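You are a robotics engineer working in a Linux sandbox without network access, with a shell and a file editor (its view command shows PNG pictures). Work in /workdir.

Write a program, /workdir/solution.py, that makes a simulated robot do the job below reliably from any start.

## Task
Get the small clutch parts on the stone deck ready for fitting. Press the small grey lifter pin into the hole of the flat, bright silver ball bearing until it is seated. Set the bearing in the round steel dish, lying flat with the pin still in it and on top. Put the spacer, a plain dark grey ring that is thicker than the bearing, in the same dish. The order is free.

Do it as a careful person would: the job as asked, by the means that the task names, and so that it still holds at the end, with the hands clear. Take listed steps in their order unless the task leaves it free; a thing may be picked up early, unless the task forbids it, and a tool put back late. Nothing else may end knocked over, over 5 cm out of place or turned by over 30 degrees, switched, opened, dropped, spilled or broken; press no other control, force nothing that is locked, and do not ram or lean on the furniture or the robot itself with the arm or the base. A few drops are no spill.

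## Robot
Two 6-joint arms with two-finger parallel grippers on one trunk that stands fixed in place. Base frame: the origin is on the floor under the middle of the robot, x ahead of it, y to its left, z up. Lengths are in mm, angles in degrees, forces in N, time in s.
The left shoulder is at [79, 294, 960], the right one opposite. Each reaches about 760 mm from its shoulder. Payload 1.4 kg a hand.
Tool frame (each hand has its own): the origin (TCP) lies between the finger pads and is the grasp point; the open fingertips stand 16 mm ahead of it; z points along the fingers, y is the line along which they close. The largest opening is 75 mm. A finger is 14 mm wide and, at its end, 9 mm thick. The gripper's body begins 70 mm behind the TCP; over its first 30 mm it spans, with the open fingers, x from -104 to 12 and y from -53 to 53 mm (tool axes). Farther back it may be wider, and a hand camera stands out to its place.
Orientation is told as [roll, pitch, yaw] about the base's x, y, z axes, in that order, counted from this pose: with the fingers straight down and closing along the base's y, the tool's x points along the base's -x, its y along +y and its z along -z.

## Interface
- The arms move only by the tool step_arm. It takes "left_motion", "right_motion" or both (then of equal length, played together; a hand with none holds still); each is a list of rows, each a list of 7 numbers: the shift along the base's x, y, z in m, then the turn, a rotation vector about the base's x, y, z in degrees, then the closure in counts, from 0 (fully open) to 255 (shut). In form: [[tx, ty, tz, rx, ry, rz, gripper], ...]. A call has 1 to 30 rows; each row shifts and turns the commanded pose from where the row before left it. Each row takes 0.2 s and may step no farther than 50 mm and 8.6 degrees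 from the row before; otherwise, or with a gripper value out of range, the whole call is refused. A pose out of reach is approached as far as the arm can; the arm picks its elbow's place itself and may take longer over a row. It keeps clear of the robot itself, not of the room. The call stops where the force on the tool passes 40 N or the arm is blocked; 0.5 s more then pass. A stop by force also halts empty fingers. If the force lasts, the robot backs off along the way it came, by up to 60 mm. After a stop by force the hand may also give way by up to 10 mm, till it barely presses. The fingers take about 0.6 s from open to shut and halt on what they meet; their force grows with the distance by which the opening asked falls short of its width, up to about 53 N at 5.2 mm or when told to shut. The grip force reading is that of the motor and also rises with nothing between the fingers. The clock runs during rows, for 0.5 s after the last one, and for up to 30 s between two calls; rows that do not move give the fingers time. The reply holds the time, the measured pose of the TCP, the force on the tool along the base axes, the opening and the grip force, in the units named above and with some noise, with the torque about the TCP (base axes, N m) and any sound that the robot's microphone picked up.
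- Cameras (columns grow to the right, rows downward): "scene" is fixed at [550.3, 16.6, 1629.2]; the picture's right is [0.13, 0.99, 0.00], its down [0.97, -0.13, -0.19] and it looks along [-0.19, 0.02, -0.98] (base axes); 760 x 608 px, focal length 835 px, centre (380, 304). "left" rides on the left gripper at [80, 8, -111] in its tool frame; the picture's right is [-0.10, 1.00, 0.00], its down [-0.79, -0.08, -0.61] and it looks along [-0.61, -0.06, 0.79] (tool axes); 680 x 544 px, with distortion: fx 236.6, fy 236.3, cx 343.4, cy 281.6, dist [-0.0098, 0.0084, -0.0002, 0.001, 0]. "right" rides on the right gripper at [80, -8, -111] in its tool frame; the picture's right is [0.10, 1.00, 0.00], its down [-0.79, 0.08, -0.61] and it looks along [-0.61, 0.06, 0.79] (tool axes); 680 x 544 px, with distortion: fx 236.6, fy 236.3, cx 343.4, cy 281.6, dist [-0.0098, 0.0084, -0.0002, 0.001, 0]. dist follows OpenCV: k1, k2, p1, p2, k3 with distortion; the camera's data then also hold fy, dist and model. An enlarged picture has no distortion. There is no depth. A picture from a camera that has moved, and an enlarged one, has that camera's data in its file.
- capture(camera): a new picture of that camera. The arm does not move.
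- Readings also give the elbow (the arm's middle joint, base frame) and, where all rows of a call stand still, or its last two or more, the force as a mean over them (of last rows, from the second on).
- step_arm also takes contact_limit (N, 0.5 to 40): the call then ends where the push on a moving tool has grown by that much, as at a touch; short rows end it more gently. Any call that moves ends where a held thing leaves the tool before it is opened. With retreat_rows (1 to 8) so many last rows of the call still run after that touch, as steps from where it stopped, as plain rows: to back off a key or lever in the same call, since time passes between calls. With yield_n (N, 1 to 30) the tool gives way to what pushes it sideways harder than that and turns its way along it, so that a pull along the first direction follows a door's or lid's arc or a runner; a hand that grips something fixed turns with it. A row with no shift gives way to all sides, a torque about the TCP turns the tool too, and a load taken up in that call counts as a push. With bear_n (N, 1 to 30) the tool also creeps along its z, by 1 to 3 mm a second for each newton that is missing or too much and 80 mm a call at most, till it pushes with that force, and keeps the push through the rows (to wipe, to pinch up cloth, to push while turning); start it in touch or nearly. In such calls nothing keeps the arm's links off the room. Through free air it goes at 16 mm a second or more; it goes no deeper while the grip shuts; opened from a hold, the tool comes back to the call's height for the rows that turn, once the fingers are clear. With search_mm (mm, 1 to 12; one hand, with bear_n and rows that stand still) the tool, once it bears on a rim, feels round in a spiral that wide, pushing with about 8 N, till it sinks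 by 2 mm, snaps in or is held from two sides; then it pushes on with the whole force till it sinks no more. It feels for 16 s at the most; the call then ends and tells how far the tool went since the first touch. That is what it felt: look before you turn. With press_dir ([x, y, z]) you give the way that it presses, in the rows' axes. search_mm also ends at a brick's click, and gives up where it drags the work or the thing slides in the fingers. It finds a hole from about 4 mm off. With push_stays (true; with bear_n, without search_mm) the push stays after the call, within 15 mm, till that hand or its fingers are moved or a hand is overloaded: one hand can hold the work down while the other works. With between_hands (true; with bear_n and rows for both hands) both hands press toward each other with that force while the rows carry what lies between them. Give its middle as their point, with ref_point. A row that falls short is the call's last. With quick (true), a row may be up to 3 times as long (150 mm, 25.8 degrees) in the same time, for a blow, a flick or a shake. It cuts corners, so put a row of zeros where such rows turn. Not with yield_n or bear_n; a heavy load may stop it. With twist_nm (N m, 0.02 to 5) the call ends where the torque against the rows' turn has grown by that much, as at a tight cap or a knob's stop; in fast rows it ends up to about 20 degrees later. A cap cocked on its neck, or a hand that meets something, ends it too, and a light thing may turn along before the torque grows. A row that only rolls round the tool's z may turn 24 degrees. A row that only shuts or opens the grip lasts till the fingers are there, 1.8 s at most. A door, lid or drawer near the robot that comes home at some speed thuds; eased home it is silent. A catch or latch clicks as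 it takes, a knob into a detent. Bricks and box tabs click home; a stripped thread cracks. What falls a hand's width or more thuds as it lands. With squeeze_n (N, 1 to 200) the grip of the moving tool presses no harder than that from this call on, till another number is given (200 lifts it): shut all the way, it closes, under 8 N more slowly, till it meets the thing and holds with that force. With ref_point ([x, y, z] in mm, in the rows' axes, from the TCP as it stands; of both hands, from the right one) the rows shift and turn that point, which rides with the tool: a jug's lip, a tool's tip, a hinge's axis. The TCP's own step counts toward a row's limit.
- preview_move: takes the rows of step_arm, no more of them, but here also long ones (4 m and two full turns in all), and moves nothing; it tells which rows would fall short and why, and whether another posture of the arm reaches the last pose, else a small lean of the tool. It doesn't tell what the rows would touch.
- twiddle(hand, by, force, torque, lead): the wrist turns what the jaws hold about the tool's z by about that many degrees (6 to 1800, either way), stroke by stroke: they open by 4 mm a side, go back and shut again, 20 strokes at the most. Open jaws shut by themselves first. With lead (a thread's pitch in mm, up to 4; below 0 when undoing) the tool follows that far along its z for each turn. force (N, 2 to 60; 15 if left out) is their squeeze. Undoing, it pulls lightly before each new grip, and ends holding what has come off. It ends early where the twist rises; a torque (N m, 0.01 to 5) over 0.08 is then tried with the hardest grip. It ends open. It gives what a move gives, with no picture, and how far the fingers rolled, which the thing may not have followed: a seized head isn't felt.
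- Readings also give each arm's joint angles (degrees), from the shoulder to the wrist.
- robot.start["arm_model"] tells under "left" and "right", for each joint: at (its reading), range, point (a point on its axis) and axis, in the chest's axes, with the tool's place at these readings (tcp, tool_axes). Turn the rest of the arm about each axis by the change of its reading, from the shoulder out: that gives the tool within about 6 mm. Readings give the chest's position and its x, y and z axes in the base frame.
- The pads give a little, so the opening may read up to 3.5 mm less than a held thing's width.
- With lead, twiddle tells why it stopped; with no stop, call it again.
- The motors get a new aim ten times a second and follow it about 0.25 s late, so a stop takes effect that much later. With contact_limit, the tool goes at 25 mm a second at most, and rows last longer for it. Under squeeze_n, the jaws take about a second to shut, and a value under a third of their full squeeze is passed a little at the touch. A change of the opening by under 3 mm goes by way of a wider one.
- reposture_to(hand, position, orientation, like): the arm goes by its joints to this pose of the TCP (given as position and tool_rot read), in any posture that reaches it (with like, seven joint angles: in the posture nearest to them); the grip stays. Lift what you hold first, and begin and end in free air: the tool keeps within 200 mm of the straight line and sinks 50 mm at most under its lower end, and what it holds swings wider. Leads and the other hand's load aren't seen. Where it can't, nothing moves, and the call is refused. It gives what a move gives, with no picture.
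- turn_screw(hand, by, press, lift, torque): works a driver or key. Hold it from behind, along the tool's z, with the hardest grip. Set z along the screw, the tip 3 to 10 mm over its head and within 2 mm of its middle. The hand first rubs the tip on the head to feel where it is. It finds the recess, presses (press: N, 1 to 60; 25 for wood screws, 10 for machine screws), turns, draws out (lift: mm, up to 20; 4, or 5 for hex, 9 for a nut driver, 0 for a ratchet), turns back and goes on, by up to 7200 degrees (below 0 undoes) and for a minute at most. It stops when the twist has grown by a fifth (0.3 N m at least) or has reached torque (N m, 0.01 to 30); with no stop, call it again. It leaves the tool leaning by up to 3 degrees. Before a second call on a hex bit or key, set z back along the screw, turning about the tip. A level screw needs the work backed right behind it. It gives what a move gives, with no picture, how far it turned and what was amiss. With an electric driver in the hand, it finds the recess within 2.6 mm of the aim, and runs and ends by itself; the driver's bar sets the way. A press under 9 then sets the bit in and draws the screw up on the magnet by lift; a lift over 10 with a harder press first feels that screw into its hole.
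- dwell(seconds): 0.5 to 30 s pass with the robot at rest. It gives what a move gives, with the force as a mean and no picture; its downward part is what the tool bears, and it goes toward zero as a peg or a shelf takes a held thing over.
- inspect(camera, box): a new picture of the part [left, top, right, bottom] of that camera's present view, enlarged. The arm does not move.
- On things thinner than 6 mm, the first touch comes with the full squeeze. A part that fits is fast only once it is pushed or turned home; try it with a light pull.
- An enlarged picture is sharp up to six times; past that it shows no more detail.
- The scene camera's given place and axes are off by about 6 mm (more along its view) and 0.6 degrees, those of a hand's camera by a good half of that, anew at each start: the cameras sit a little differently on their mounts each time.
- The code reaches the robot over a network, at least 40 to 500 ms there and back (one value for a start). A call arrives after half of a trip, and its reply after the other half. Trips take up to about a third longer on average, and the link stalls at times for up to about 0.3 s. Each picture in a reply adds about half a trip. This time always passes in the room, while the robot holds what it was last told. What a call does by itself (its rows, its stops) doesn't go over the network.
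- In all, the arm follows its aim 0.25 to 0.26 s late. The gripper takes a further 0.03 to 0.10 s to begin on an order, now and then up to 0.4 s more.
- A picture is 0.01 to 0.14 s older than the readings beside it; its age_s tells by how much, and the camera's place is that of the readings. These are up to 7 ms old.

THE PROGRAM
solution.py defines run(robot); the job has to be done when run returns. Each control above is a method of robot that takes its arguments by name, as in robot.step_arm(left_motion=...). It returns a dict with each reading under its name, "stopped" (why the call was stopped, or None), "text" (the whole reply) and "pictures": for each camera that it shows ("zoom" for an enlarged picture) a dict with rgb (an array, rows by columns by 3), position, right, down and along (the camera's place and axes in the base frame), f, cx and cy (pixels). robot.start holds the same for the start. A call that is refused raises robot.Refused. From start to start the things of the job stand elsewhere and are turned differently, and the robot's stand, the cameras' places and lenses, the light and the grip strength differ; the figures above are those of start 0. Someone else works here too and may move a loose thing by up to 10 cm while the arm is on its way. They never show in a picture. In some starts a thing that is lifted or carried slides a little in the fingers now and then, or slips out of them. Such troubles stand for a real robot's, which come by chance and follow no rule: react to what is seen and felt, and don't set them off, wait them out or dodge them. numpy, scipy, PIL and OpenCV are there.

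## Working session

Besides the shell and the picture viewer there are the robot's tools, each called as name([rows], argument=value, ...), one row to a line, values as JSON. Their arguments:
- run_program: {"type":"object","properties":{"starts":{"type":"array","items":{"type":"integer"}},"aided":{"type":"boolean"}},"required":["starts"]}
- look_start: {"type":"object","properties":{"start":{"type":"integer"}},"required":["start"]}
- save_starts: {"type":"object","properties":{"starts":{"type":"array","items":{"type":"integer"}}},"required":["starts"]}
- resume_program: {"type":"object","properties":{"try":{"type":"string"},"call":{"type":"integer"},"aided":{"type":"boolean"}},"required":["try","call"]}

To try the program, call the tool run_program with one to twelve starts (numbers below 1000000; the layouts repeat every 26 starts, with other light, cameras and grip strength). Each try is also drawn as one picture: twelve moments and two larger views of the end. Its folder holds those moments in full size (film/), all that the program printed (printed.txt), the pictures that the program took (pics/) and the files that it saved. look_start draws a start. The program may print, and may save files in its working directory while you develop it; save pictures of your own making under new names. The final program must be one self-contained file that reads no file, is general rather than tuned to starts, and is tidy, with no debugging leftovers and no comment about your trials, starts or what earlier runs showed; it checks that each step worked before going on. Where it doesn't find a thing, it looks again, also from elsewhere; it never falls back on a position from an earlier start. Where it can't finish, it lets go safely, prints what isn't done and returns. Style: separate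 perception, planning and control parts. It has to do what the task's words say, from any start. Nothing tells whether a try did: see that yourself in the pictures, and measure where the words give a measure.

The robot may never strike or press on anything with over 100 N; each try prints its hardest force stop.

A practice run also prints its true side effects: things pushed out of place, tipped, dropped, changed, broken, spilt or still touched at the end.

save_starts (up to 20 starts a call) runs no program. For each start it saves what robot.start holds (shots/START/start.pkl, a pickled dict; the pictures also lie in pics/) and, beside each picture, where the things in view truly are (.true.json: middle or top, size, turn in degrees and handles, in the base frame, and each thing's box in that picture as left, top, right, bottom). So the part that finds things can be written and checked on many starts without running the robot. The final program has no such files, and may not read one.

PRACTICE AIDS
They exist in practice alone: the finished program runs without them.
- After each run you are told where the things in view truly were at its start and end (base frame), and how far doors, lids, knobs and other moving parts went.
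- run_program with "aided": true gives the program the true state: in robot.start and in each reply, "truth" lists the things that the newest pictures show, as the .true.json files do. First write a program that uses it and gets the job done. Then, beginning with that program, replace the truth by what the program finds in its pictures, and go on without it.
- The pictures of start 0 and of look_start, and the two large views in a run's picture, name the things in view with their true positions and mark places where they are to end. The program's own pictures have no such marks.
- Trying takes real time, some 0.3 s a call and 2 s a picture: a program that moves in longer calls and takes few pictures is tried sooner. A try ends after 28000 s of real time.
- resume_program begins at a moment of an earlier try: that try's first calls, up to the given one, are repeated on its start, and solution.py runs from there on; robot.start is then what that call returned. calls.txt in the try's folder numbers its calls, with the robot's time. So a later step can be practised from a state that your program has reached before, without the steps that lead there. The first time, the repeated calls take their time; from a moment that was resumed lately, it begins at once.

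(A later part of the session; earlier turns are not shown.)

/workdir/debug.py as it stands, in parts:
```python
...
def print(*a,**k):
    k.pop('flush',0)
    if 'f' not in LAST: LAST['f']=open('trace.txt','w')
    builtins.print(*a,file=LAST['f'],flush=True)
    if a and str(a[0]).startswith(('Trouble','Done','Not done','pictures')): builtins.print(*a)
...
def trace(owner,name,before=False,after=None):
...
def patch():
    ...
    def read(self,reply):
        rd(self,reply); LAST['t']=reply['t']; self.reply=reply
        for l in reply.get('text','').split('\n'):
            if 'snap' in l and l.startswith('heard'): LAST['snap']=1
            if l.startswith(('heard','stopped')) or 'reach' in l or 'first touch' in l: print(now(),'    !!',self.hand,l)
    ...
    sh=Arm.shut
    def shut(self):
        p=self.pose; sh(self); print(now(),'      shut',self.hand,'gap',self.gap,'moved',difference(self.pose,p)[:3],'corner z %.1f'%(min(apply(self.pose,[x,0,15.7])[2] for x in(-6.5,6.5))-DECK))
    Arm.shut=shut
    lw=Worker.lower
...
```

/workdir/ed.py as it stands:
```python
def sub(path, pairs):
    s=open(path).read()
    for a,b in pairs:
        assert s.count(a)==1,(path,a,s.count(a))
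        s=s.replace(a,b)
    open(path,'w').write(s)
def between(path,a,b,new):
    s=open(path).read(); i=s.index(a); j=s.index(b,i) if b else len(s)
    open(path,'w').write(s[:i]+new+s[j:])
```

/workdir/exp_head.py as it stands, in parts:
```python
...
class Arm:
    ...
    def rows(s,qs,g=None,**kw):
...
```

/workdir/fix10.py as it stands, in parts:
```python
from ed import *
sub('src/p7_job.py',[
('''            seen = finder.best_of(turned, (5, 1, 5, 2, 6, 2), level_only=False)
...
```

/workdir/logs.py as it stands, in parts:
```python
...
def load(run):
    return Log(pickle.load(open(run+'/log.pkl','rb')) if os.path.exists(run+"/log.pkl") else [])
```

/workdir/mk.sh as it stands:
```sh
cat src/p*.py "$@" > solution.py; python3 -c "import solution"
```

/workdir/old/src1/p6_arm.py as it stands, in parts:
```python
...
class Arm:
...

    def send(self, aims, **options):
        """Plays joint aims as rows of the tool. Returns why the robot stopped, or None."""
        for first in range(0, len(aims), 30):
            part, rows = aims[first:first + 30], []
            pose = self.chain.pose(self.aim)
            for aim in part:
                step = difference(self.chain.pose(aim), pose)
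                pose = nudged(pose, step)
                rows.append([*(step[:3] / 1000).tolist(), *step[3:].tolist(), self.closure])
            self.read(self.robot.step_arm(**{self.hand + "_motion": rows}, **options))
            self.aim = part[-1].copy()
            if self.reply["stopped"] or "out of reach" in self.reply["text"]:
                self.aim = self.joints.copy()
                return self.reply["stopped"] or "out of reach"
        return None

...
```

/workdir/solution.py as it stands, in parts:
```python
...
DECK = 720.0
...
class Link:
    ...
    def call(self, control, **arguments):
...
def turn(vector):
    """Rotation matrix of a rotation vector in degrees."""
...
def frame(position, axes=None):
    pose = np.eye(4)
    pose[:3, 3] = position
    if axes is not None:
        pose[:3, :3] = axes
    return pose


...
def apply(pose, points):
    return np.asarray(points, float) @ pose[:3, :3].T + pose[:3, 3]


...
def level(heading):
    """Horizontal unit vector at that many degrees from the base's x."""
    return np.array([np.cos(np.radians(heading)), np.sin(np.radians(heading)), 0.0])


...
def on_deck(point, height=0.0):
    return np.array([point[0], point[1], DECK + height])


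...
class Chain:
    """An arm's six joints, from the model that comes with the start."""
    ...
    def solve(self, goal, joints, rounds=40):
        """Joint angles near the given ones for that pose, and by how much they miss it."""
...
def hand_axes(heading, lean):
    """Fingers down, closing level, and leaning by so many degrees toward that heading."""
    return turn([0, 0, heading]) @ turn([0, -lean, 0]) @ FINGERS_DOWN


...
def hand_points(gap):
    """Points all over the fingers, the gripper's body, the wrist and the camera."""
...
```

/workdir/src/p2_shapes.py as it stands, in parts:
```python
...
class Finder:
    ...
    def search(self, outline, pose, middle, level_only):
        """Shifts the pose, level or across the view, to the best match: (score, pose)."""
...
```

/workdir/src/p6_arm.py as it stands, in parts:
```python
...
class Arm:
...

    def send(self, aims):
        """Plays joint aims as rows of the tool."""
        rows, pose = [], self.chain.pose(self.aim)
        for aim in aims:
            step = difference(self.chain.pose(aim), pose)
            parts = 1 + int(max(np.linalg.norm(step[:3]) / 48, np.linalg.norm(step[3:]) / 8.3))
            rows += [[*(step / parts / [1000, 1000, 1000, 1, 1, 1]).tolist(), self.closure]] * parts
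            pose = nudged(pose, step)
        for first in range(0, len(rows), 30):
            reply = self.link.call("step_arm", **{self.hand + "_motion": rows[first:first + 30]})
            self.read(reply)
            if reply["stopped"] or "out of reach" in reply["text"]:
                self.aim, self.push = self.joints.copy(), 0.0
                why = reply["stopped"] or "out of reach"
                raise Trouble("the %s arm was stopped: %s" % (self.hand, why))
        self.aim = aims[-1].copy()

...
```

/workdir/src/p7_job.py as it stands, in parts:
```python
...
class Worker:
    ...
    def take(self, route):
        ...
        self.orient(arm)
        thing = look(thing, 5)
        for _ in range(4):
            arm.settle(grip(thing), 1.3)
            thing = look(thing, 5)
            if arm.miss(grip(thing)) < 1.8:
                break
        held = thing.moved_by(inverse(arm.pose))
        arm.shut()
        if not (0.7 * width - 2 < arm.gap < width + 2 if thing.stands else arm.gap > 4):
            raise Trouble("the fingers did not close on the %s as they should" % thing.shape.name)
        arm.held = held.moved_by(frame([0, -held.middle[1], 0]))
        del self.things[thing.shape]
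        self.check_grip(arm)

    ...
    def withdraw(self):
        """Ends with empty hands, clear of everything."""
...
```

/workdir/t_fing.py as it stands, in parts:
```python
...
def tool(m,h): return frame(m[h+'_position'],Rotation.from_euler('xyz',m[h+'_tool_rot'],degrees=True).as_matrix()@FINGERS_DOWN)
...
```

```bash
cd /workdir; cat src/p4_kin.py src/p5_plan.py
```

```text
# ======================================================================================
# Planning: kinematics
# ======================================================================================

class Chain:
    """An arm's six joints, from the model that comes with the start."""

    JOINTS = [0, 1, 3, 4, 5, 6]
    WEIGHTS = np.array([1, 1, 1, 3.5, 3.5, 3.5])

    def __init__(self, start, hand):
        model = start["arm_model"][hand]
        chest = frame(start["chest position"])
        self.zero = np.array(model["at"])[self.JOINTS]
        self.low, self.high = np.array(model["range"])[self.JOINTS].T
        self.points = apply(chest, model["point"])[self.JOINTS]
        self.axes = unit(np.array(model["axis"])[self.JOINTS])
        tool_axes = Rotation.from_matrix(np.array(model["tool_axes"]).T).as_matrix()
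        self.tool = chest @ frame(model["tcp"], tool_axes)
        self.foot = self.points[0]
        self.wrist = apply(inverse(self.tool), self.points[3])
        self.stretch = np.linalg.norm(np.diff(self.points[1:4], axis=0), axis=1).sum()

    def pose_and_slopes(self, joints):
        """The tool's pose, and its step for a degree of each joint."""
        pose, axes, points = np.eye(4), [], []
        for axis, point, angle in zip(self.axes, self.points, joints - self.zero):
            axes.append(pose[:3, :3] @ axis)
            points.append(apply(pose, point))
            rotation = turn(axis * angle)
            pose = pose @ frame(point - rotation @ point, rotation)
        pose = pose @ self.tool
        return pose, np.hstack([np.radians(np.cross(axes, pose[:3, 3] - points)), axes]).T

    def pose(self, joints):
        return self.pose_and_slopes(joints)[0]

    def solve(self, goal, joints, rounds=40):
        """Joint angles near the given ones for that pose, and by how much they miss it."""
        for _ in range(rounds):
            pose, slopes = self.pose_and_slopes(joints)
            miss = difference(goal, pose) * self.WEIGHTS
            if np.linalg.norm(miss) < 0.005:
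                break
            slopes = slopes * self.WEIGHTS[:, None]
            step = np.linalg.solve(slopes.T @ slopes + 0.002 * np.eye(6), slopes.T @ miss)
            joints = np.clip(joints + step * min(1, 12 / np.abs(step).max()), self.low, self.high)
            joints[2] = max(joints[2], 18)
        return joints, np.linalg.norm(miss)

    def strain(self, goal):
        """A cost for how near to its limits the arm is at a pose; infinite beyond them.

        With the elbow nearly straight the arm swings by itself, so that is dear.
        """
        if np.linalg.norm(apply(goal, self.wrist) - self.points[1]) > self.stretch + 45:
            return np.inf
        outward = heading_of(goal[:3, 3] - self.foot)
        roll = (heading_of(np.cross(goal[:3, 1], UP)) - outward + 180) % 360 - 180
        side = self.axes[0, 2]
        guess = np.array([side * outward, 40, 90, 20, 90, -side * roll])
        joints, miss = self.solve(goal, guess, 15)
        if miss > 1 or np.any((joints < self.low + 7) | (joints > self.high - 7)):
            return np.inf
        return 1.5 * max(0, 55 - joints[2]) + 25 * max(0, 45 - joints[2])


def hand_axes(heading, lean):
    """Fingers down, closing level, and leaning by so many degrees toward that heading."""
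    return turn([0, 0, heading]) @ turn([0, -lean, 0]) @ FINGERS_DOWN


# ======================================================================================
# Planning: grips, room for the hand, and routes
# ======================================================================================

LEANS = (22, 26, 18, 30, 14, 34, 38, 42, 46, 50, 53, 56)
JOINING_LEAN = 42    # the most with which the pin can still be tipped
RIGHTING_LEANS = (-32, -24, -14, -4, 8, 20, 32, 42, 50)
SWINGS = (0, 15, -15, 30, -30, 50, -50, 75, -75, 100, -100)
BLIND_LEAN = 45      # beyond it the hand's camera is too low to find its place over the dish
RELAY_COST = 60


def tips_at(point, heading, lean):
    """The tool's pose with the lower corner of the fingertips just short of a point."""
    side = 1 if lean >= 0 else -1
    axes = hand_axes(heading, lean)
    short = side * 7 * np.exp(-abs(lean) / 22)
    return frame(point - short * level(heading) - axes @ [6.5 * side, 0, 15.7], axes)


def grip_pose(thing, heading, lean):
    """A standing thing is gripped at its grip, higher at a low angle; a lying one at its waist."""
    shape = thing.shape
    if thing.stands:
        return tips_at(thing.foot + (shape.grip[1] + 0.5 * max(0, lean - 50)) * UP, heading, lean)
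    askew = np.sin(np.radians(heading - heading_of(thing.axis))) ** 2
    waist = thing.foot + (shape.waist + askew * (shape.height / 2 - shape.waist)) * thing.axis
    return tips_at(waist - min(7, waist[2] - thing.bottom - 2) * UP, heading, lean)


def width_of(thing):
    return 2 * (thing.shape.grip[0] if thing.stands else thing.shape.radius)


def lean_for(held):
    """The lean at which a thing, given in the tool's frame, is upright."""
    return np.degrees(np.arctan2(-held.axis[0], -held.axis[2]))


def put_pose(held, spot, heading, lean=None):
    """The tool's pose that sets a held thing on a spot: upright, unless a lean is given."""
    axes = hand_axes(heading, lean_for(held) if lean is None else lean)
    if lean is None:
        axes = turn(np.degrees(np.cross(axes @ held.axis, UP))) @ axes
    thing = held.moved_by(frame(np.zeros(3), axes))
    tips = min((axes @ [x, 0, 15.7])[2] for x in (-6.5, 6.5))
    return frame(spot - [*thing.middle[:2], min(thing.bottom, tips - 0.5)], axes)


def tipped_pose(held, bearing, heading, ahead, height, tip):
    """The tool's pose with the pin's end that high over the bearing's top, and tipped.

    The pin is tipped about the near edge of its end, and lies ahead of the hole toward that edge.
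    """
    way = -level(heading)
    spot = bearing.foot + ahead * way + (BEARING_TOP + height) * UP
    edge = spot + PIN.solids[0][0] * way
    return frame(edge, turn(tip * np.cross(UP, way))) @ frame(-edge) @ put_pose(held, spot, heading)


def hand_points(gap):
    """Points all over the fingers, the gripper's body, the wrist and the camera."""
    points = []
    for z in (16, 8, 0, -10, -20, -30, -42, -52, -62, -80, -100):
        far, thick = (np.interp(-z, (-16, 0, 20, 42, 62), v)
                      for v in ((-7, -20, -40, -60, -104), (3, 6, 12, 22, 31)))
        outer = max(gap / 2 + thick, 50 if z < -62 else 0)
        points += [(x, y, z) for x in np.linspace(7, far, int(2 - far / 12))
                   for y in (gap / 2, -gap / 2, outer, -outer)]
    points += [(x, y, z) for z in range(-120, -250, -30) for x in (-90, -45, 0) for y in (-40, 40)]
    points += [(x, 0, -117) for x in range(10, 80, 12)]
    points += [(x, y, z) for x, z in ((72, -118), (85, -103), (102, -122), (87, -137))
               for y in (-20, -7, 7, 20)]
    return np.array(points, float)


class Room:
    """What the hand has to keep clear of, and where there is space to put things down."""

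    def __init__(self, scene, things, front):
        self.scene, self.things, self.front = scene, things, front
        self.clutter = clutter_in(scene, things.values())

    def from_dish(self, points):
        (rim, top), (floor, low) = DISH.rims
        out = np.linalg.norm(points[:, :2] - self.things[DISH].foot[:2], axis=1)
        height = points[:, 2] - DECK
        inside = np.minimum(np.interp(height, (low, top), (floor, rim - 3)) - out, 99)
        return np.where(height > top, np.hypot(out - rim, height - top),
                        np.maximum(inside, out - rim))

    def from_parts(self, points, without):
        distance = np.full(len(points), 99.0)
        for shape, thing in self.things.items():
            if shape is not DISH and shape not in without:
                radius = shape.radius + (0 if thing.stands else 3)
                out = np.linalg.norm(points[:, :2] - thing.middle[:2], axis=1) - radius
                distance = np.minimum(distance, np.maximum(out, points[:, 2] - thing.top))
        return distance

    def from_clutter(self, points):
        eye = self.scene.eye
        cells = eye + (points - eye) * (eye[2] - DECK) / (eye[2] - points[:, 2:])
        rows, columns = np.clip(cells[:, :2] - GRID_CORNER, 0, GRID_SHAPE - 1).astype(int).T
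        return np.where(points[:, 2] < DECK + 190, self.clutter[rows, columns], 99)

    def is_open(self, place):
        """Whether a place is on the deck and free of large unknown things."""
        return place[0] > self.front - 15 and self.from_clutter(place[None])[0] > 5

    def crowding(self, pose, hand, without, watched=None):
        """A cost for how tight it is round the hand, and for a blocked view of a point."""
        points = apply(pose, hand)
        firm = min(self.from_dish(points).min(), points[hand[:, 2] < -10, 2].min() - DECK)
        if firm < 3:
            return np.inf
        cost = (6 * max(0, 12 - firm) + 6 * max(0, 9 - self.from_parts(points, without).min())
                + 4 * max(0, 20 - self.from_clutter(points).min()))
        if watched is not None:
            cost += min(8 * max(0, 6 - self.sight_gap(pose, watched, without)), 60)
        return cost

    def sight_gap(self, pose, point, without):
        """How narrowly the hand camera's line of sight to a point passes other things."""
        sight = np.linspace(point, apply(pose, [80, 0, -111]), 40)
        return min(self.from_dish(sight).min(), self.from_parts(sight, without).min() + 3)

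    def lift_for(self, start, goal, hand, held):
        """How far over two poses the hand and its load pass clear from one to the other."""
        rim = [held.shape.radius * level(a) for a in range(0, 360, 45)]
        body = np.vstack([hand, apply(held.pose, rim)])
        step = difference(goal, start)
        way = np.vstack([apply(nudged(start, s * step), body) for s in np.linspace(0, 1, 40)])
        for lift in range(22, 100, 4):
            points = way + lift * UP
            gaps = (self.from_dish(points) - 10, self.from_parts(points, [held.shape]),
                    points[:, 2] - DECK)
            if np.min(gaps) > 16:
                break
        return lift

    def dish_spots(self, shape):
        """Places on the dish's floor, as (cost, spot), that leave room for a second part."""
        spots = [surface_at(self.things[DISH].foot, self.things[DISH]) + radius * level(heading)
                 for radius in (24, 34) for heading in range(0, 360, 30)]
        gaps = self.from_parts(np.array(spots), [shape]) - shape.radius
        return [(2 * max(0, 16 - gap) + apart(spot, self.things[DISH].foot) - 24, spot)
                for spot, gap in zip(spots, gaps) if gap > 5]

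    def deck_spots(self, shape, cost_of, count):
        """Free places on the deck, well apart: those with the least cost_of(places)."""
        spots = GRID[::10, ::10].reshape(-1, 3)
        spots = spots[(spots[:, 0] > self.front + 28) & (np.abs(spots[:, 1]) < 330)]
        spots = spots[(self.from_parts(spots, [shape]) > 42) & (self.from_clutter(spots) > 60)
                      & (np.linalg.norm(spots - self.things[DISH].foot, axis=1) > 122)]
        costs = cost_of(spots) + 40 * ~self.scene.shows(self.scene.pixels(spots), 25)
        chosen = []
        for spot in spots[np.argsort(costs)]:
            if len(chosen) < count and all(apart(spot, other) > 35 for other in chosen):
                chosen.append(spot)
        return chosen


@dataclass
class Choice:
    """Where and how the hand takes a thing or puts it down."""

    cost: float
    spot: np.ndarray
    heading: float
    lean: float = None


@dataclass
class Route:
    cost: float
    arm: object
    thing: Thing
    pick: Choice
    put: Choice


def first_of(*routes):
    """The cheapest of the routes that exist, or None."""
    return min((route for route in routes if route is not None),
               key=lambda route: route.cost, default=None)


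def lean_cost(lean):
    return abs(lean - 22) + 3 * max(0, lean - 34)


def cheapest(arm, options, crowding):
    """The best of (choice, pose), with the arm's strain and crowding(choice, pose) added."""
    best = None
    for choice, pose in sorted(options, key=lambda option: option[0].cost):
        if best is not None and choice.cost >= best.cost:
            break
        cost, limit = choice.cost + crowding(choice, pose), np.inf if best is None else best.cost
        if cost < limit:
            cost += arm.strain(pose)
        if cost < limit:
            best = replace(choice, cost=cost)
    return best


def best_pick(room, arm, thing, lean, headings):
    """The best of the headings (cost, heading) from which to grip a thing at that lean."""
    options = [(Choice(cost, thing.foot, heading, lean), grip_pose(thing, heading, lean))
               for cost, heading in headings]
    hand = hand_points(width_of(thing) + 17)
    return cheapest(arm, options, lambda _, pose: room.crowding(
        pose, hand, [thing.shape], thing.middle))


def headings_at(arm, point):
    return [(0.4 * abs(swing), arm.heading_to(point) + swing) for swing in SWINGS]


def best_put(room, arm, held, goals, onto=None):
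    """The best of the goals (cost, spot) for a held thing; onto is a part that it is to meet."""
    if lean_for(held) > BLIND_LEAN:
        goals = [(cost + 250 * in_dish(spot, room.things[DISH]), spot) for cost, spot in goals]
    options = [(Choice(cost + swing_cost, spot, heading), put_pose(held, spot, heading))
               for cost, spot in goals for swing_cost, heading in headings_at(arm, spot)]
    hand = hand_points(2 * held.shape.grip[0] + 14)
    return cheapest(arm, options, lambda choice, pose: room.crowding(
        pose, hand, [held.shape, onto], choice.spot + 8 * UP if onto else None))


def best_route(room, arms, thing, goals, onto=None):
    """The arm, the grip and the goal by which a standing thing is moved best, or None."""
    best, least = None, min((cost for cost, _ in goals), default=np.inf)
    for lean in LEANS if onto is None else LEANS[:LEANS.index(JOINING_LEAN) + 1]:
        for arm in arms:
            if lean_cost(lean) + least >= (np.inf if best is None else best.cost):
                continue
            pick = best_pick(room, arm, thing, lean, headings_at(arm, thing.middle))
            if pick is None:
                continue
            held = thing.moved_by(inverse(grip_pose(thing, pick.heading, lean)))
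            put = best_put(room, arm, held, goals, onto=onto)
            if put is not None:
                cost = lean_cost(lean) + pick.cost + put.cost
                best = first_of(best, Route(cost, arm, thing, pick, put))
    return best


def relay_goals(room, arms, thing, partner, route_from):
    """Places on the deck from which the job goes on well, with what route_from(spot) costs.

    They are sought within easy reach of the arm that is nearest to the partner.
    """
    def beyond(spots, point, radius):
        foot = min((arm.chain.foot for arm in arms), key=lambda foot: apart(foot, point))
        return np.maximum(np.linalg.norm(spots[:, :2] - foot[:2], axis=1) - radius, 0)

    def cost_of(spots):
        return (beyond(spots, partner.foot, 530) + 0.5 * beyond(spots, thing.foot, 550)
                + 0.05 * np.linalg.norm(spots - on_deck(thing.foot), axis=1))

    routes = [(route_from(spot), spot) for spot in room.deck_spots(thing.shape, cost_of, 5)]
    return [(RELAY_COST + (600 if route is None else route.cost) + 0.03 * apart(spot, thing.foot),
             spot) for route, spot in routes]


def relays_to_dish(room, arms, thing):
    return relay_goals(room, arms, thing, room.things[DISH], lambda spot: best_route(
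        room, arms, resting(thing.shape, spot), room.dish_spots(thing.shape)))


def route_to_dish(room, arms, thing):
    """Straight into the dish if that goes well, else to the deck for another grip."""
    route = best_route(room, arms, thing, room.dish_spots(thing.shape))
    if route is not None and route.cost < RELAY_COST:
        return route
    return first_of(route, best_route(room, arms, thing, relays_to_dish(room, arms, thing)))


def seat_in(bearing):
    return [(0, bearing.foot + 1.0 * UP)]


def route_to_join(room, arms, setbacks):
    """The pin's route into the bearing, or a route that first brings one of them nearer.

    After setbacks an awkward direct route counts for more. Returns the route, and whether
    it is the one into the bearing.
    """
    def joining(pin, bearing):
        return best_route(room, arms, pin, seat_in(bearing), onto=BEARING)

    def relay(thing, partner, route_from):
        return best_route(room, arms, thing, relay_goals(room, arms, thing, partner, route_from))

    pin, bearing = room.things[PIN], room.things[BEARING]
    route = direct = joining(pin, bearing)
    if direct is not None:
        direct.cost *= 1 + setbacks
    if route is None or route.cost > RELAY_COST:
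        nearer = relay(bearing, pin, lambda spot: joining(pin, resting(BEARING, spot)))
        route = first_of(route, nearer)
    if route is None or route.cost > 3 * RELAY_COST:
        nearer = relay(pin, bearing, lambda spot: joining(resting(PIN, spot), bearing))
        route = first_of(route, nearer)
    return route, route is direct


def releases_near(room, arm, thing):
    """The ways in which an arm can let a thing go on free deck close to its shoulder."""
    def cost_of(spots):
        far = np.linalg.norm(spots - on_deck(arm.chain.foot), axis=1) - 440
        return (np.maximum(far, 0) + 2 * np.maximum(room.front + 45 - spots[:, 0], 0)
                + 0.2 * np.linalg.norm(spots - on_deck(thing.middle), axis=1))

    hand, releases = hand_points(2 * thing.shape.radius + 16), []
    for spot in room.deck_spots(thing.shape, cost_of, 3):
        for swing_cost, heading in headings_at(arm, spot):
            for lean in RIGHTING_LEANS:
                pose = tips_at(spot + 2 * UP, heading, lean)
                cost = swing_cost + room.crowding(pose, hand, [thing.shape]) + arm.strain(pose)
                if np.isfinite(cost):
                    releases.append(Choice(0.3 * cost, spot, heading, lean))
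    return releases


def best_release(arm, held, releases):
    """The release after which a thing stands, or else lies with its top toward the arm."""
    def weighed(put):
        axis = hand_axes(put.heading, put.lean) @ held.axis
        tilt = angle_between(axis, UP)
        if held.shape in (BEARING, SPACER):
            tilt = min(tilt, 180 - tilt)
        if tilt > held.shape.steady:
            tilt = 150 + 0.3 * tilt + 0.5 * heading_gap(heading_of(-axis), arm.heading_to(put.spot))
        return replace(put, cost=put.cost + tilt)

    return min(map(weighed, releases), key=lambda put: put.cost, default=None)


def route_to_right(room, arms, thing):
    """How a fallen thing is stood up by leaning the hand, or is laid ready for that."""
    routes = []
    for arm in arms:
        picks = [best_pick(room, arm, thing, lean, [(cost, heading_of(thing.axis) + half + askew)])
                 for lean in RIGHTING_LEANS for half in (0, 180)
                 for cost, askew in ((0, 0), (25, 14), (25, -14), (50, 90), (90, 45), (90, -45))]
        picks = [pick for pick in picks if pick is not None]
        releases = releases_near(room, arm, thing) if picks else []
        for pick in picks if releases else []:
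            held = thing.moved_by(inverse(grip_pose(thing, pick.heading, pick.lean)))
            put = best_release(arm, held, releases)
            routes.append(Route(0.6 * pick.cost + put.cost, arm, thing, pick, put))
    return first_of(*routes)
```

View /workdir/runs/038_start164/film.png

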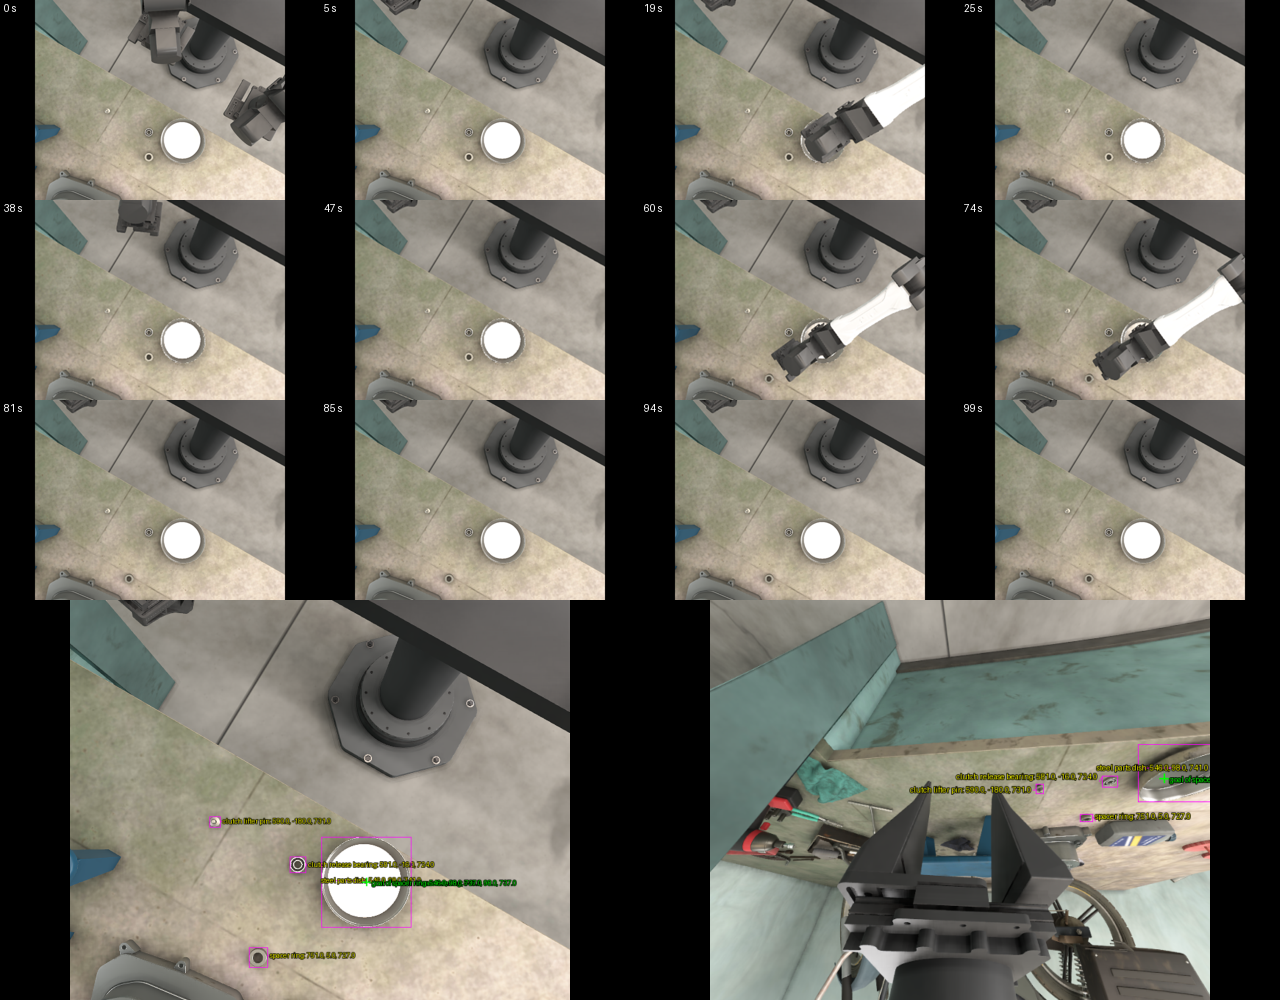

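```bash
cd /workdir; cat > t_slip.py <<'E'
import re,glob,numpy as np
for f in sorted(glob.glob('runs/0[23]*_*/trace.txt')):
    L=open(f).read().split('\n')
    for i,l in enumerate(L):
        if '!!' in l and 'left the tool' in l:
            tk=[x for x in L[:i] if ' take ' in x][-1:]
            sh=[x for x in L[:i] if 'shut' in x][-1]
            se=[x for x in L[:i] if '  see ' in x and '-> <' in x][-1]
            op=[x for x in L[i:] if 'open_to' in x][0]
            nx=[x for x in L[i:] if ' take ' in x][:1]
            p=np.array(re.search(r'-> <.*?\[(.*?)\]',se).group(1).split(),float)
            m=re.search(r'<(\w+).*?\[(.*?)\] t(\d+)',nx[0]) if nx else None
            hl=re.search(r'h(-?\d+) l(-?\d+)',tk[0]).groups() if tk else None
            d=None
            if m:
                q=np.array(m.group(2).split(),float)-p; h=np.radians(float(hl[0])); d=(m.group(1),round(q[0]*np.cos(h)+q[1]*np.sin(h)),round(-q[0]*np.sin(h)+q[1]*np.cos(h)),'t'+m.group(3))
            print(f[5:-10],re.search(r'row \d+',l).group(),hl,re.search(r'gap [\d.]+',sh).group(),'cz',sh.split()[-1],'-> cz',op.split()[-1],p,d)
E
python3 t_slip.py; sed -n 1,80p src/p2_shapes.py; cat runs/038_start162/calls.txt | sed -n 36,60p | cut -c1-200
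```

```text
# ======================================================================================
# Perception: the parts and the fingers, found by their edges
# ======================================================================================

@dataclass(frozen=True)
class Shape:
    """A turned part, standing on its foot with its axis along z."""

    name: str
    solids: tuple         # cylinders (radius, bottom, top) that hide what is behind them
    rims: tuple           # circular edges (radius, height)
    grip: tuple = ()      # where it is held when it stands: (radius, the fingertips' height)
    waist: float = 0.0    # the height of its widest part, where it is held when it lies
    tilts: tuple = ()     # the angles at which it comes to rest when it has fallen, or is propped
    steady: float = 45.0  # the tilt from which it safely falls back on its foot

    @property
    def radius(self):
        return max(radius for radius, _ in self.rims)

    @property
    def height(self):
        return max(height for _, height in self.rims)

    def span_at(self, tilt):
        """The heights of its lowest and highest points over the middle of its foot."""
        radii, heights = np.maximum(self.rims, 0).T
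        middles, slants = heights * np.cos(np.radians(tilt)), radii * np.sin(np.radians(tilt))
        return (middles - slants).min(), (middles + slants).max()

    def hides(self, points, eye):
        """Which points lie behind the part; all in the part's own frame."""
        rays = eye - points
        a = np.maximum((rays[:, :2] ** 2).sum(axis=1), 1e-9)
        b = (points[:, :2] * rays[:, :2]).sum(axis=1)
        rise = np.where(np.abs(rays[:, 2]) < 1e-6, 1e-6, rays[:, 2])
        hidden = np.zeros(len(points), bool)
        for radius, bottom, top in self.solids:
            root = b * b - a * ((points[:, :2] ** 2).sum(axis=1) - (radius - 0.15) ** 2)
            half = np.sqrt(np.maximum(root, 0))
            slab = np.sort([(bottom + 0.15 - points[:, 2]) / rise,
                            (top - 0.15 - points[:, 2]) / rise], axis=0)
            enter = np.maximum.reduce([(-b - half) / a, slab[0], np.zeros(len(points))])
            hidden |= (root > 0) & (np.minimum((half - b) / a, slab[1]) > enter)
        return hidden

    def outline(self, eye):
        """Points on the edges that show from eye, and the edges' directions there."""
        spacing = 1.0
        points, along = [], []
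        for radius, height in self.rims:
            a = np.linspace(0, 2 * np.pi, int(2 * np.pi * radius / spacing), endpoint=False)
            points.append(np.c_[radius * np.cos(a), radius * np.sin(a), np.full(len(a), height)])
            along.append(np.c_[-np.sin(a), np.cos(a), np.zeros(len(a))])
        off_axis = np.hypot(eye[0], eye[1])
        step = spacing * np.linalg.norm(eye) / max(off_axis, 1e-3)
        for radius, bottom, top in self.solids:
            heights = np.arange(bottom + 0.5 + step / 2, top - 0.5, step)
            for side in (-1, 1) if off_axis > 2 * radius else ():
                graze = level(heading_of(eye) + side * np.degrees(np.arccos(radius / off_axis)))
                points.append(radius * graze + heights[:, None] * UP)
                along.append(np.tile(UP, (len(heights), 1)))
        points, along = np.vstack(points), np.vstack(along)
        shown = ~self.hides(points, eye)
        return points[shown], along[shown]


PIN = Shape("pin", ((5.9, 0, 7), (9.4, 7, 9.5), (3.95, 9.5, 20.8)),
            ((5.5, -0.2), (5.9, 6.6), (9.4, 6.9), (9.4, 9.5), (3.95, 10.4), (3.9, 20.9), (2.8, 22)),
            grip=(3.95, 12.0), waist=8.5, tilts=(62, 78, 97, 117), steady=22)
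BEARING = Shape("bearing", ((13.9, 0, 7.2),),
                ((13.7, -0.2), (13.9, 7.4), (11.4, 7.35), (8.5, 7.35), (6.2, 7.35),
                 (11.4, 0), (8.5, 0), (6.2, 0)),
                grip=(14, 1.8), waist=4.0, tilts=(40, 90))
FITTED = Shape("bearing with the pin", ((13.9, 0, 7.2), (9.4, 7.2, 10.5), (3.95, 10.5, 21.8)),
               ((13.7, -0.2), (13.9, 7.4), (11.4, 7.35), (9.4, 7.9), (9.4, 10.5), (3.95, 11.4),
                (3.9, 21.9), (2.8, 23), (11.4, 0), (8.5, 0), (6.2, 0)),
               grip=(3.95, 13.0), waist=4.0, tilts=(32, 48, 90, 124))
36 64.6 s inspect
37 65.1 s inspect
38 65.6 s inspect
39 66.0 s inspect
40 69.1 s step_arm
41 71.3 s step_arm
42 76.4 s step_arm
43 78.4 s step_arm
44 78.5 s capture
45 79.0 s inspect
46 82.4 s step_arm
47 85.1 s step_arm
48 89.6 s step_arm
49 92.0 s step_arm
50 92.1 s capture
51 93.0 s inspect
52 93.8 s inspect
53 94.2 s inspect
54 94.6 s inspect
55 95.1 s inspect
56 96.9 s capture
57 97.7 s inspect
58 98.5 s inspect
59 99.0 s inspect
60 99.3 s inspectTraceback (most recent call last):
  File "/workdir/t_slip.py", line 7, in <module>
    sh=[x for x in L[:i] if 'shut' in x][-1]
       ~~~~~~~~~~~~~~~~~~~~~~~~~~~~~~~~~^^^^
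IndexError: list index out of range
```

```bash
cd /workdir; python3 - <<'E'
import pickle,numpy as np,glob
np.set_printoptions(precision=1,suppress=True,linewidth=200)
s=pickle.load(open(sorted(glob.glob('shots/*/start.pkl'))[0],'rb'))
m=s['arm_model']['left']
for k,v in m.items(): print(k,np.array(v))
E
ls runs/038_start162 runs/038_start162/pics | head -60; cat t_plan.py
```

```text
at [17.5 15.6  0.  93.  72.1 90.4 17.5]
range [[-148.  173.]
 [ -88.  118.]
 [   0.    0.]
 [   2.  175.]
 [ -88.   88.]
 [   2.  178.]
 [-118.  118.]]
point [[ 60.  300.  -40.9]
 [ 79.1 294.    0. ]
 [ 79.1 294.    0. ]
 [146.7 272.6 254.3]
 [386.4 197.  233. ]
 [423.3 185.4 158.6]
 [385.3 197.6 123.7]]
axis [[ 0.   0.  -1. ]
 [ 0.3  1.   0. ]
 [ 0.   0.   0. ]
 [ 0.3  1.   0. ]
 [ 0.3  1.   0. ]
 [ 1.  -0.3 -0. ]
 [ 0.  -0.   1. ]]
slides [False False False False False False False]
tcp [340.1 198.9  -6.9]
tool_axes [[-1. -0.  0.]
 [ 0.  1.  0.]
 [-0.  0. -1.]]
runs/038_start162:
calls.txt
film
film.png
log.pkl
pics
printed.txt
solution.py
trace.txt

runs/038_start162/pics:
000_left.json
000_left.png
000_right.json
000_right.png
000_scene.json
000_scene.png
003_scene.json
003_scene.png
009_zoom.json
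009_zoom.png
010_left.json
010_left.png
020_zoom.json
020_zoom.png
021_right.json
021_right.png
025_scene.json
025_scene.png
026_zoom.json
026_zoom.png
027_zoom.json
027_zoom.png
028_zoom.json
028_zoom.png
029_zoom.json
029_zoom.png
030_zoom.json
030_zoom.png
037_left.json
037_left.png
038_zoom.json
038_zoom.png
042_scene.json
042_scene.png
043_zoom.json
043_zoom.png
044_zoom.json
044_zoom.png
045_zoom.json
045_zoom.png
046_zoom.json
046_zoom.png
047_zoom.json
047_zoom.png
054_left.json
054_left.png
055_zoom.json
055_zoom.png
062_scene.json
import pickle,json,glob,time,sys
from solution import *
np.set_printoptions(precision=0,suppress=True)
class L: pass
def world(s):
    start=pickle.load(open(f'shots/{s}/start.pkl','rb')); l=L(); l.start=start
    arms=[Arm(l,'left'),Arm(l,'right')]
    T={t['name']:t['centre'] for f in glob.glob(f'shots/{s}/pics/*.true.json') for t in json.load(open(f))['things']}
    from logs import load
    lg=load(glob.glob(f'runs/0[12][90]_start{s+26}')[0]) if glob.glob(f'runs/0[12][90]_start{s+26}') else []
    if not lg: return None
    _,scene,T=lg[0]; dish=find_dish(scene); off=dish.foot-on_deck(T['steel parts dish'])
    for a in arms: a.anchor=frame(off)
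    things={DISH:dish}
    for sh,n in ((SPACER,'spacer ring'),(BEARING,'clutch release bearing'),(PIN,'clutch lifter pin')): things[sh]=resting(sh,on_deck(T[n])+off)
    return Room(scene,things,T['clutch lifter pin'][0]-110+off[0]),arms
def sr(r): return 'None' if r is None else f"c{r.cost:.0f} {r.arm.hand[0]} {r.thing.shape.name[:4]} pick(c{r.pick.cost:.0f} l{r.pick.lean} sw{(r.pick.heading-r.arm.heading_to(r.pick.spot)+180)%360-180:.0f}) put(c{r.put.cost:.0f} {r.put.spot[:]} sw{r.put.heading-r.arm.heading_to(r.put.spot):.0f} l{r.put.lean})"
if __name__=='__main__':
  if sys.argv[1]=='a':
    for s in range(24):
        w=world(s)
        if w is None: continue
        room,arms=w; t=time.time(); a=route_to_dish(room,arms,room.things[SPACER]); b,d=route_to_join(room,arms,0); print(s,sr(a),'|',sr(b),d,f'{time.time()-t:.0f}s')
  else:
    for s,sh,tilt in ((10,PIN,62),(0,PIN,90),(8,PIN,117),(2,SPACER,90),(3,FITTED,124)):
        room,arms=world(s); at=room.things[BEARING if sh is FITTED else sh].foot
        if sh is FITTED: del room.things[BEARING],room.things[PIN]
        for h in (0,60,110,180,270):
            th=room.things[sh]=resting(sh,at,tilt,h); t=time.time(); r=route_to_right(room,arms,th); print(s,sh.name[:5],tilt,h,sr(r),f'{time.time()-t:.0f}s')
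```

```bash
cd /workdir; sed -i "s/            tk=\[x/            if not any('shut' in x for x in L[:i]): continue\n            tk=[x/" t_slip.py; python3 t_slip.py; sed -n 80,100p src/p2_shapes.py; python3 -c "
import json
print(json.load(open('runs/038_start162/pics/054_left.json')).keys())"
```

```text
025_start21 row 15 ('27', '34') gap 27.9 cz 2.1 -> cz 56.1 [536.2 -61.  719.4] ('spacer', 37, 156, 't0')
026_start25 row 12 ('-40', '30') gap 28.5 cz 2.7 -> cz 56.7 [521.9 -83.5 719.1] ('spacer', -31, 59, 't90')
027_start25 row 11 ('-12', '22') gap 28.7 cz 3.3 -> cz 57.1 [451.1 219.7 720.5] ('spacer', -4, -50, 't0')
032_start122 row 11 ('-34', '42') gap 28.8 cz 3.0 -> cz 54.1 [587.7 -61.2 719.3] ('spacer', 1, -4, 't89')
036_start120 row 11 ('-42', '34') gap 24.9 cz 2.5 -> cz 58.5 [500.4 -99.1 719.8] ('spacer', -11, 0, 't0')
037_start150 row 1 ('27', '46') gap 28.1 cz 3.7 -> cz 41.7 [6.381e+02 3.000e-01 7.201e+02] ('spacer', -14, 22, 't0')
038_start155 row 11 ('-40', '30') gap 28.3 cz 5.4 -> cz 60.1 [512.1 -80.5 721.4] ('spacer', -8, 13, 't0')
038_start161 row 12 ('-32', '22') gap 24.9 cz 5.1 -> cz 65.4 [528.2   8.8 719.9] None
038_start163 row 12 ('-37', '38') gap 28.5 cz 3.8 -> cz 62.5 [587.1 -94.7 720.1] ('spacer', -21, -27, 't0')
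               grip=(3.95, 13.0), waist=4.0, tilts=(32, 48, 90, 124))
SPACER = Shape("spacer", ((14.9, 0, 13.2),),
               ((14.6, -0.3), (14.9, 13.4), (14.3, 14), (9.0, 14), (8.35, 13.4), (9.0, 0)),
               grip=(15, 4.0), waist=7.0, tilts=(45, 90))
PARTS = (SPACER, FITTED, PIN, BEARING)
DISH = Shape("dish", (), ((74.5, 41.3), (63.5, 10.0)))
DISH_FLOOR = 14.0    # the height at which parts rest in the dish
BEARING_TOP = 8.0


@dataclass
class Thing:
    """A part at its pose, and the share of its edges that a picture bore out."""

    shape: Shape
    pose: np.ndarray
    share: float = 0.0

    @property
    def axis(self):
        return self.pose[:3, 2]
dict_keys(['position', 'right', 'down', 'along', 'f', 'cx', 'cy', 'fy', 'dist', 'model', 'age_s'])
```

```bash
cd /workdir; python3 - <<'E'
from ed import sub
sub('src/p6_arm.py',[
('''    def send(self, aims):
        """Plays joint aims as rows of the tool."""
''','''    def send(self, aims, **options):
        """Plays joint aims as rows of the tool."""
'''),
('''            reply = self.link.call("step_arm", **{self.hand + "_motion": rows[first:first + 30]})
''','''            motion = {self.hand + "_motion": rows[first:first + 30]}
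            reply = self.link.call("step_arm", **motion, **options)
'''),
('''    def shut(self):
        self.closure = 255
        self.send([self.aim] * 8)''','''    def shut(self, squeeze):
        self.closure = 255
        self.send([self.aim] * 10, squeeze_n=squeeze)'''),
])
sub('src/p7_job.py',[('        arm.shut()\n','        arm.shut(thing.shape.squeeze)\n')])
sub('src/p2_shapes.py',[
('''    steady: float = 45.0  # the tilt from which it safely falls back on its foot
''','''    steady: float = 45.0  # the tilt from which it safely falls back on its foot
    squeeze: float = 200  # the most force with which it is gripped
'''),
('grip=(15, 4.0), waist=7.0, tilts=(45, 90))','grip=(15, 4.0), waist=7.0, tilts=(45, 90), squeeze=10)'),
])
sub('debug.py',[("""    def shut(self):
        p=self.pose; sh(self);""","""    def shut(self,*a):
        p=self.pose; sh(self,*a);""")])
E
cat > exp11.py <<'E'

def join_pin_and_bearing(worker, setbacks):
    worker.withdraw(); raise SystemExit
_run2=run
def run(robot):
    try: _run2(robot)
    except SystemExit: pass
E
sh mk.sh debug.py exp11.py
cat > t_reach.py <<'E'
import pickle,glob,sys
from solution import *
np.set_printoptions(precision=1,suppress=True)
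start=pickle.load(open('shots/0/start.pkl','rb'))
ch=Chain(start,'left')
for gap in (0,):
  hand=hand_points(gap)
  for roll in (0,30,45,60,75,90,-60,-75,-90):
    for lean in (50,55,60,65,70):
        out=[]
        for elbow in (30,40,50):
            best=None
            for r in range(770,660,-1):
                axes=hand_axes(-22,lean)@turn([0,0,roll])
                tips=np.array([[x,y,15.7] for x in(-6.5,6.5) for y in (-3,3)])@axes.T
                low=tips[tips[:,2].argmin()]
                side=-44.5*np.sin(np.radians(roll))
                pt=on_deck(ch.foot+r*level(-22)+side*level(-22-90)*1,12)
                pose=frame(pt-low,axes)
                j,m=ch.solve(pose,np.array([22,80,50,-10,90,-roll]),25)
                if m<0.5 and j[2]>=elbow: best=(r,j); break
            out.append(best and best[0])
        print(roll,lean,out,'clear %.0f'%(apply(pose,hand[hand[:,2]<-10])[:,2].min()-DECK),best and best[1])
E
OMP_NUM_THREADS=1 timeout 500 python3 t_reach.py
```

```text
(no output)
```

run_program(starts=[21,25,120,122,150,155,161,163])

```text
start 21: the program ran to its end; ended at 162 s after 74 calls; force stops 0; side effects: none; picture: runs/039_start21/film.png
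truly, at the start (base frame, mm): clutch release bearing middle [448.0, -99.0, 724.0], turned -63.0 degrees; steel parts dish middle [478.0, 182.0, 741.0], turned 124.0 degrees; spacer ring middle [533.0, -127.0, 727.0], turned 109.0 degrees; clutch lifter pin middle [490.0, -130.0, 731.0], turned -90.0 degrees
truly, at the end (base frame, mm): clutch release bearing middle [448.0, -99.0, 724.0], turned -63.0 degrees; steel parts dish middle [478.0, 182.0, 741.0], turned 124.0 degrees; spacer ring middle [467.0, 161.0, 741.0], turned 157.0 degrees; clutch lifter pin middle [490.0, -130.0, 731.0], turned -90.0 degrees; low stool middle [714.0, -375.0, 800.0], turned -90.0 degrees; rag middle [441.0, -689.0, 727.0]; oil bottle middle [732.0, 248.0, 748.0], turned 2.0 degrees
Trouble: the spacer is not where it was.
pictures 36 real 150

start 25: the program ran to its end; ended at 247 s after 137 calls; force stops 0; side effects: none; picture: runs/039_start25/film.png
truly, at the start (base frame, mm): clutch release bearing middle [449.0, -13.0, 724.0], turned 145.0 degrees; steel parts dish middle [544.0, 155.0, 741.0], turned -36.0 degrees; spacer ring middle [513.0, -84.0, 727.0], turned 101.0 degrees; clutch lifter pin middle [490.0, -180.0, 731.0], turned -90.0 degrees
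truly, at the end (base frame, mm): clutch release bearing middle [450.0, -13.0, 724.0], turned 146.0 degrees; steel parts dish middle [544.0, 155.0, 741.0], turned -36.0 degrees; spacer ring middle [570.0, 155.0, 741.0], turned 114.0 degrees; clutch lifter pin middle [490.0, -180.0, 731.0], turned -90.0 degrees; low stool middle [714.0, -425.0, 800.0], turned -90.0 degrees
Trouble: the left arm was stopped: stopped in row 16 (left hand): the held thing left the tool; the commanded pose is now the measured one.
Trouble: the spacer has slipped out of the fingers.
pictures 69 real 231

start 120: the program ran to its end; ended at 136 s after 77 calls; force stops 0; side effects: none; picture: runs/039_start120/film.png
truly, at the start (base frame, mm): clutch release bearing middle [446.0, -157.0, 724.0], turned 35.0 degrees; steel parts dish middle [502.0, 114.0, 741.0], turned 60.0 degrees; spacer ring middle [507.0, -106.0, 727.0], turned -100.0 degrees; clutch lifter pin middle [490.0, -180.0, 731.0], turned -90.0 degrees; oil bottle middle [732.0, 198.0, 748.0], turned 2.0 degrees
truly, at the end (base frame, mm): clutch release bearing middle [446.0, -157.0, 724.0], turned 35.0 degrees; steel parts dish middle [502.0, 114.0, 741.0], turned 60.0 degrees; spacer ring middle [484.0, 125.0, 741.0], turned -67.0 degrees; clutch lifter pin middle [490.0, -180.0, 731.0], turned -90.0 degrees; low stool middle [714.0, -425.0, 800.0], turned -90.0 degrees
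Trouble: the spacer is not where it was.
pictures 36 real 133

start 122: the program ran to its end; ended at 170 s after 100 calls; force stops 0; side effects: none; picture: runs/039_start122/film.png
truly, at the start (base frame, mm): clutch release bearing middle [494.0, -151.0, 724.0], turned -104.0 degrees; steel parts dish middle [521.0, 217.0, 741.0], turned -127.0 degrees; spacer ring middle [570.0, 13.0, 727.0], turned -140.0 degrees; rag middle [490.0, -689.0, 727.0]; driver chuck middle [544.0, -780.0, 870.0], turned to 0.0 degrees (shut 0.0, open 360.0)
truly, at the end (base frame, mm): clutch release bearing middle [494.0, -151.0, 724.0], turned -104.0 degrees; steel parts dish middle [521.0, 217.0, 741.0], turned -127.0 degrees; spacer ring middle [543.0, 217.0, 741.0], turned -132.0 degrees; clutch lifter pin middle [540.0, -130.0, 731.0], turned -90.0 degrees; low stool middle [764.0, -375.0, 800.0], turned -90.0 degrees; rag middle [490.0, -689.0, 727.0]
truly, parts that move: driver chuck turns from 0 (shut) to 360 (open) degrees: 0 at the start, 0 to 0 on the way, 0 at the end
Trouble: the left arm was stopped: stopped in row 11 (left hand): the held thing left the tool; the commanded pose is now the measured one.
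pictures 39 real 152

start 150: the program ran to its end; ended at 205 s after 97 calls; force stops 0; side effects: none; picture: runs/039_start150/film.png
truly, at the start (base frame, mm): clutch release bearing middle [684.0, -135.0, 724.0], turned -33.0 degrees; steel parts dish middle [631.0, 112.0, 741.0], turned 170.0 degrees; spacer ring middle [643.0, -4.0, 727.0], turned 165.0 degrees; clutch lifter pin middle [590.0, -180.0, 731.0], turned -90.0 degrees
truly, at the end (base frame, mm): clutch release bearing middle [684.0, -135.0, 724.0], turned -33.0 degrees; steel parts dish middle [631.0, 112.0, 741.0], turned 170.0 degrees; spacer ring middle [611.0, 124.0, 741.0], turned -175.0 degrees; clutch lifter pin middle [590.0, -180.0, 731.0], turned -90.0 degrees
pictures 41 real 206

start 155: the program ran to its end; ended at 117 s after 57 calls; force stops 0; side effects: none; picture: runs/039_start155/film.png
truly, at the start (base frame, mm): clutch release bearing middle [449.0, -13.0, 724.0], turned 145.0 degrees; steel parts dish middle [544.0, 155.0, 741.0], turned -36.0 degrees; spacer ring middle [513.0, -84.0, 727.0], turned 101.0 degrees; clutch lifter pin middle [490.0, -180.0, 731.0], turned -90.0 degrees
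truly, at the end (base frame, mm): clutch release bearing middle [449.0, -13.0, 724.0], turned 145.0 degrees; steel parts dish middle [544.0, 155.0, 741.0], turned -35.0 degrees; spacer ring middle [570.0, 156.0, 741.0], turned 120.0 degrees; clutch lifter pin middle [490.0, -180.0, 731.0], turned -90.0 degrees; low stool middle [714.0, -425.0, 800.0], turned -90.0 degrees
pictures 25 real 106

start 161: the program ran to its end; ended at 209 s after 110 calls; force stops 0; side effects: none; picture: runs/039_start161/film.png
truly, at the start (base frame, mm): clutch release bearing middle [496.0, -39.0, 724.0], turned -37.0 degrees; steel parts dish middle [532.0, 243.0, 741.0], turned -93.0 degrees; spacer ring middle [654.0, -78.0, 727.0], turned -159.0 degrees; clutch lifter pin middle [590.0, -130.0, 731.0], turned -90.0 degrees
truly, at the end (base frame, mm): clutch release bearing middle [496.0, -39.0, 724.0], turned -37.0 degrees; steel parts dish middle [532.0, 243.0, 741.0], turned -93.0 degrees; spacer ring middle [504.0, 258.0, 747.0], turned 139.0 degrees; clutch lifter pin middle [590.0, -130.0, 731.0], turned -90.0 degrees
Trouble: the spacer is not where it was.
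Trouble: the left arm was stopped: stopped in row 16 (left hand): the held thing left the tool; the commanded pose is now the measured one.
Trouble: the spacer has slipped out of the fingers.
pictures 50 real 182

start 163: the program ran to its end; ended at 165 s after 74 calls; force stops 0; side effects: none; picture: runs/039_start163/film.png
truly, at the start (base frame, mm): clutch release bearing middle [446.0, 38.0, 724.0], turned -120.0 degrees; steel parts dish middle [501.0, 264.0, 741.0], turned 137.0 degrees; spacer ring middle [581.0, -74.0, 727.0], turned 106.0 degrees; clutch lifter pin middle [540.0, -130.0, 731.0], turned -90.0 degrees
truly, at the end (base frame, mm): clutch release bearing middle [446.0, 38.0, 724.0], turned -120.0 degrees; steel parts dish middle [501.0, 264.0, 741.0], turned 137.0 degrees; spacer ring middle [524.0, 266.0, 741.0], turned 131.0 degrees; clutch lifter pin middle [540.0, -130.0, 731.0], turned -90.0 degrees; low stool middle [764.0, -375.0, 800.0], turned -90.0 degrees; rag middle [490.0, -689.0, 727.0]
pictures 28 real 132
```

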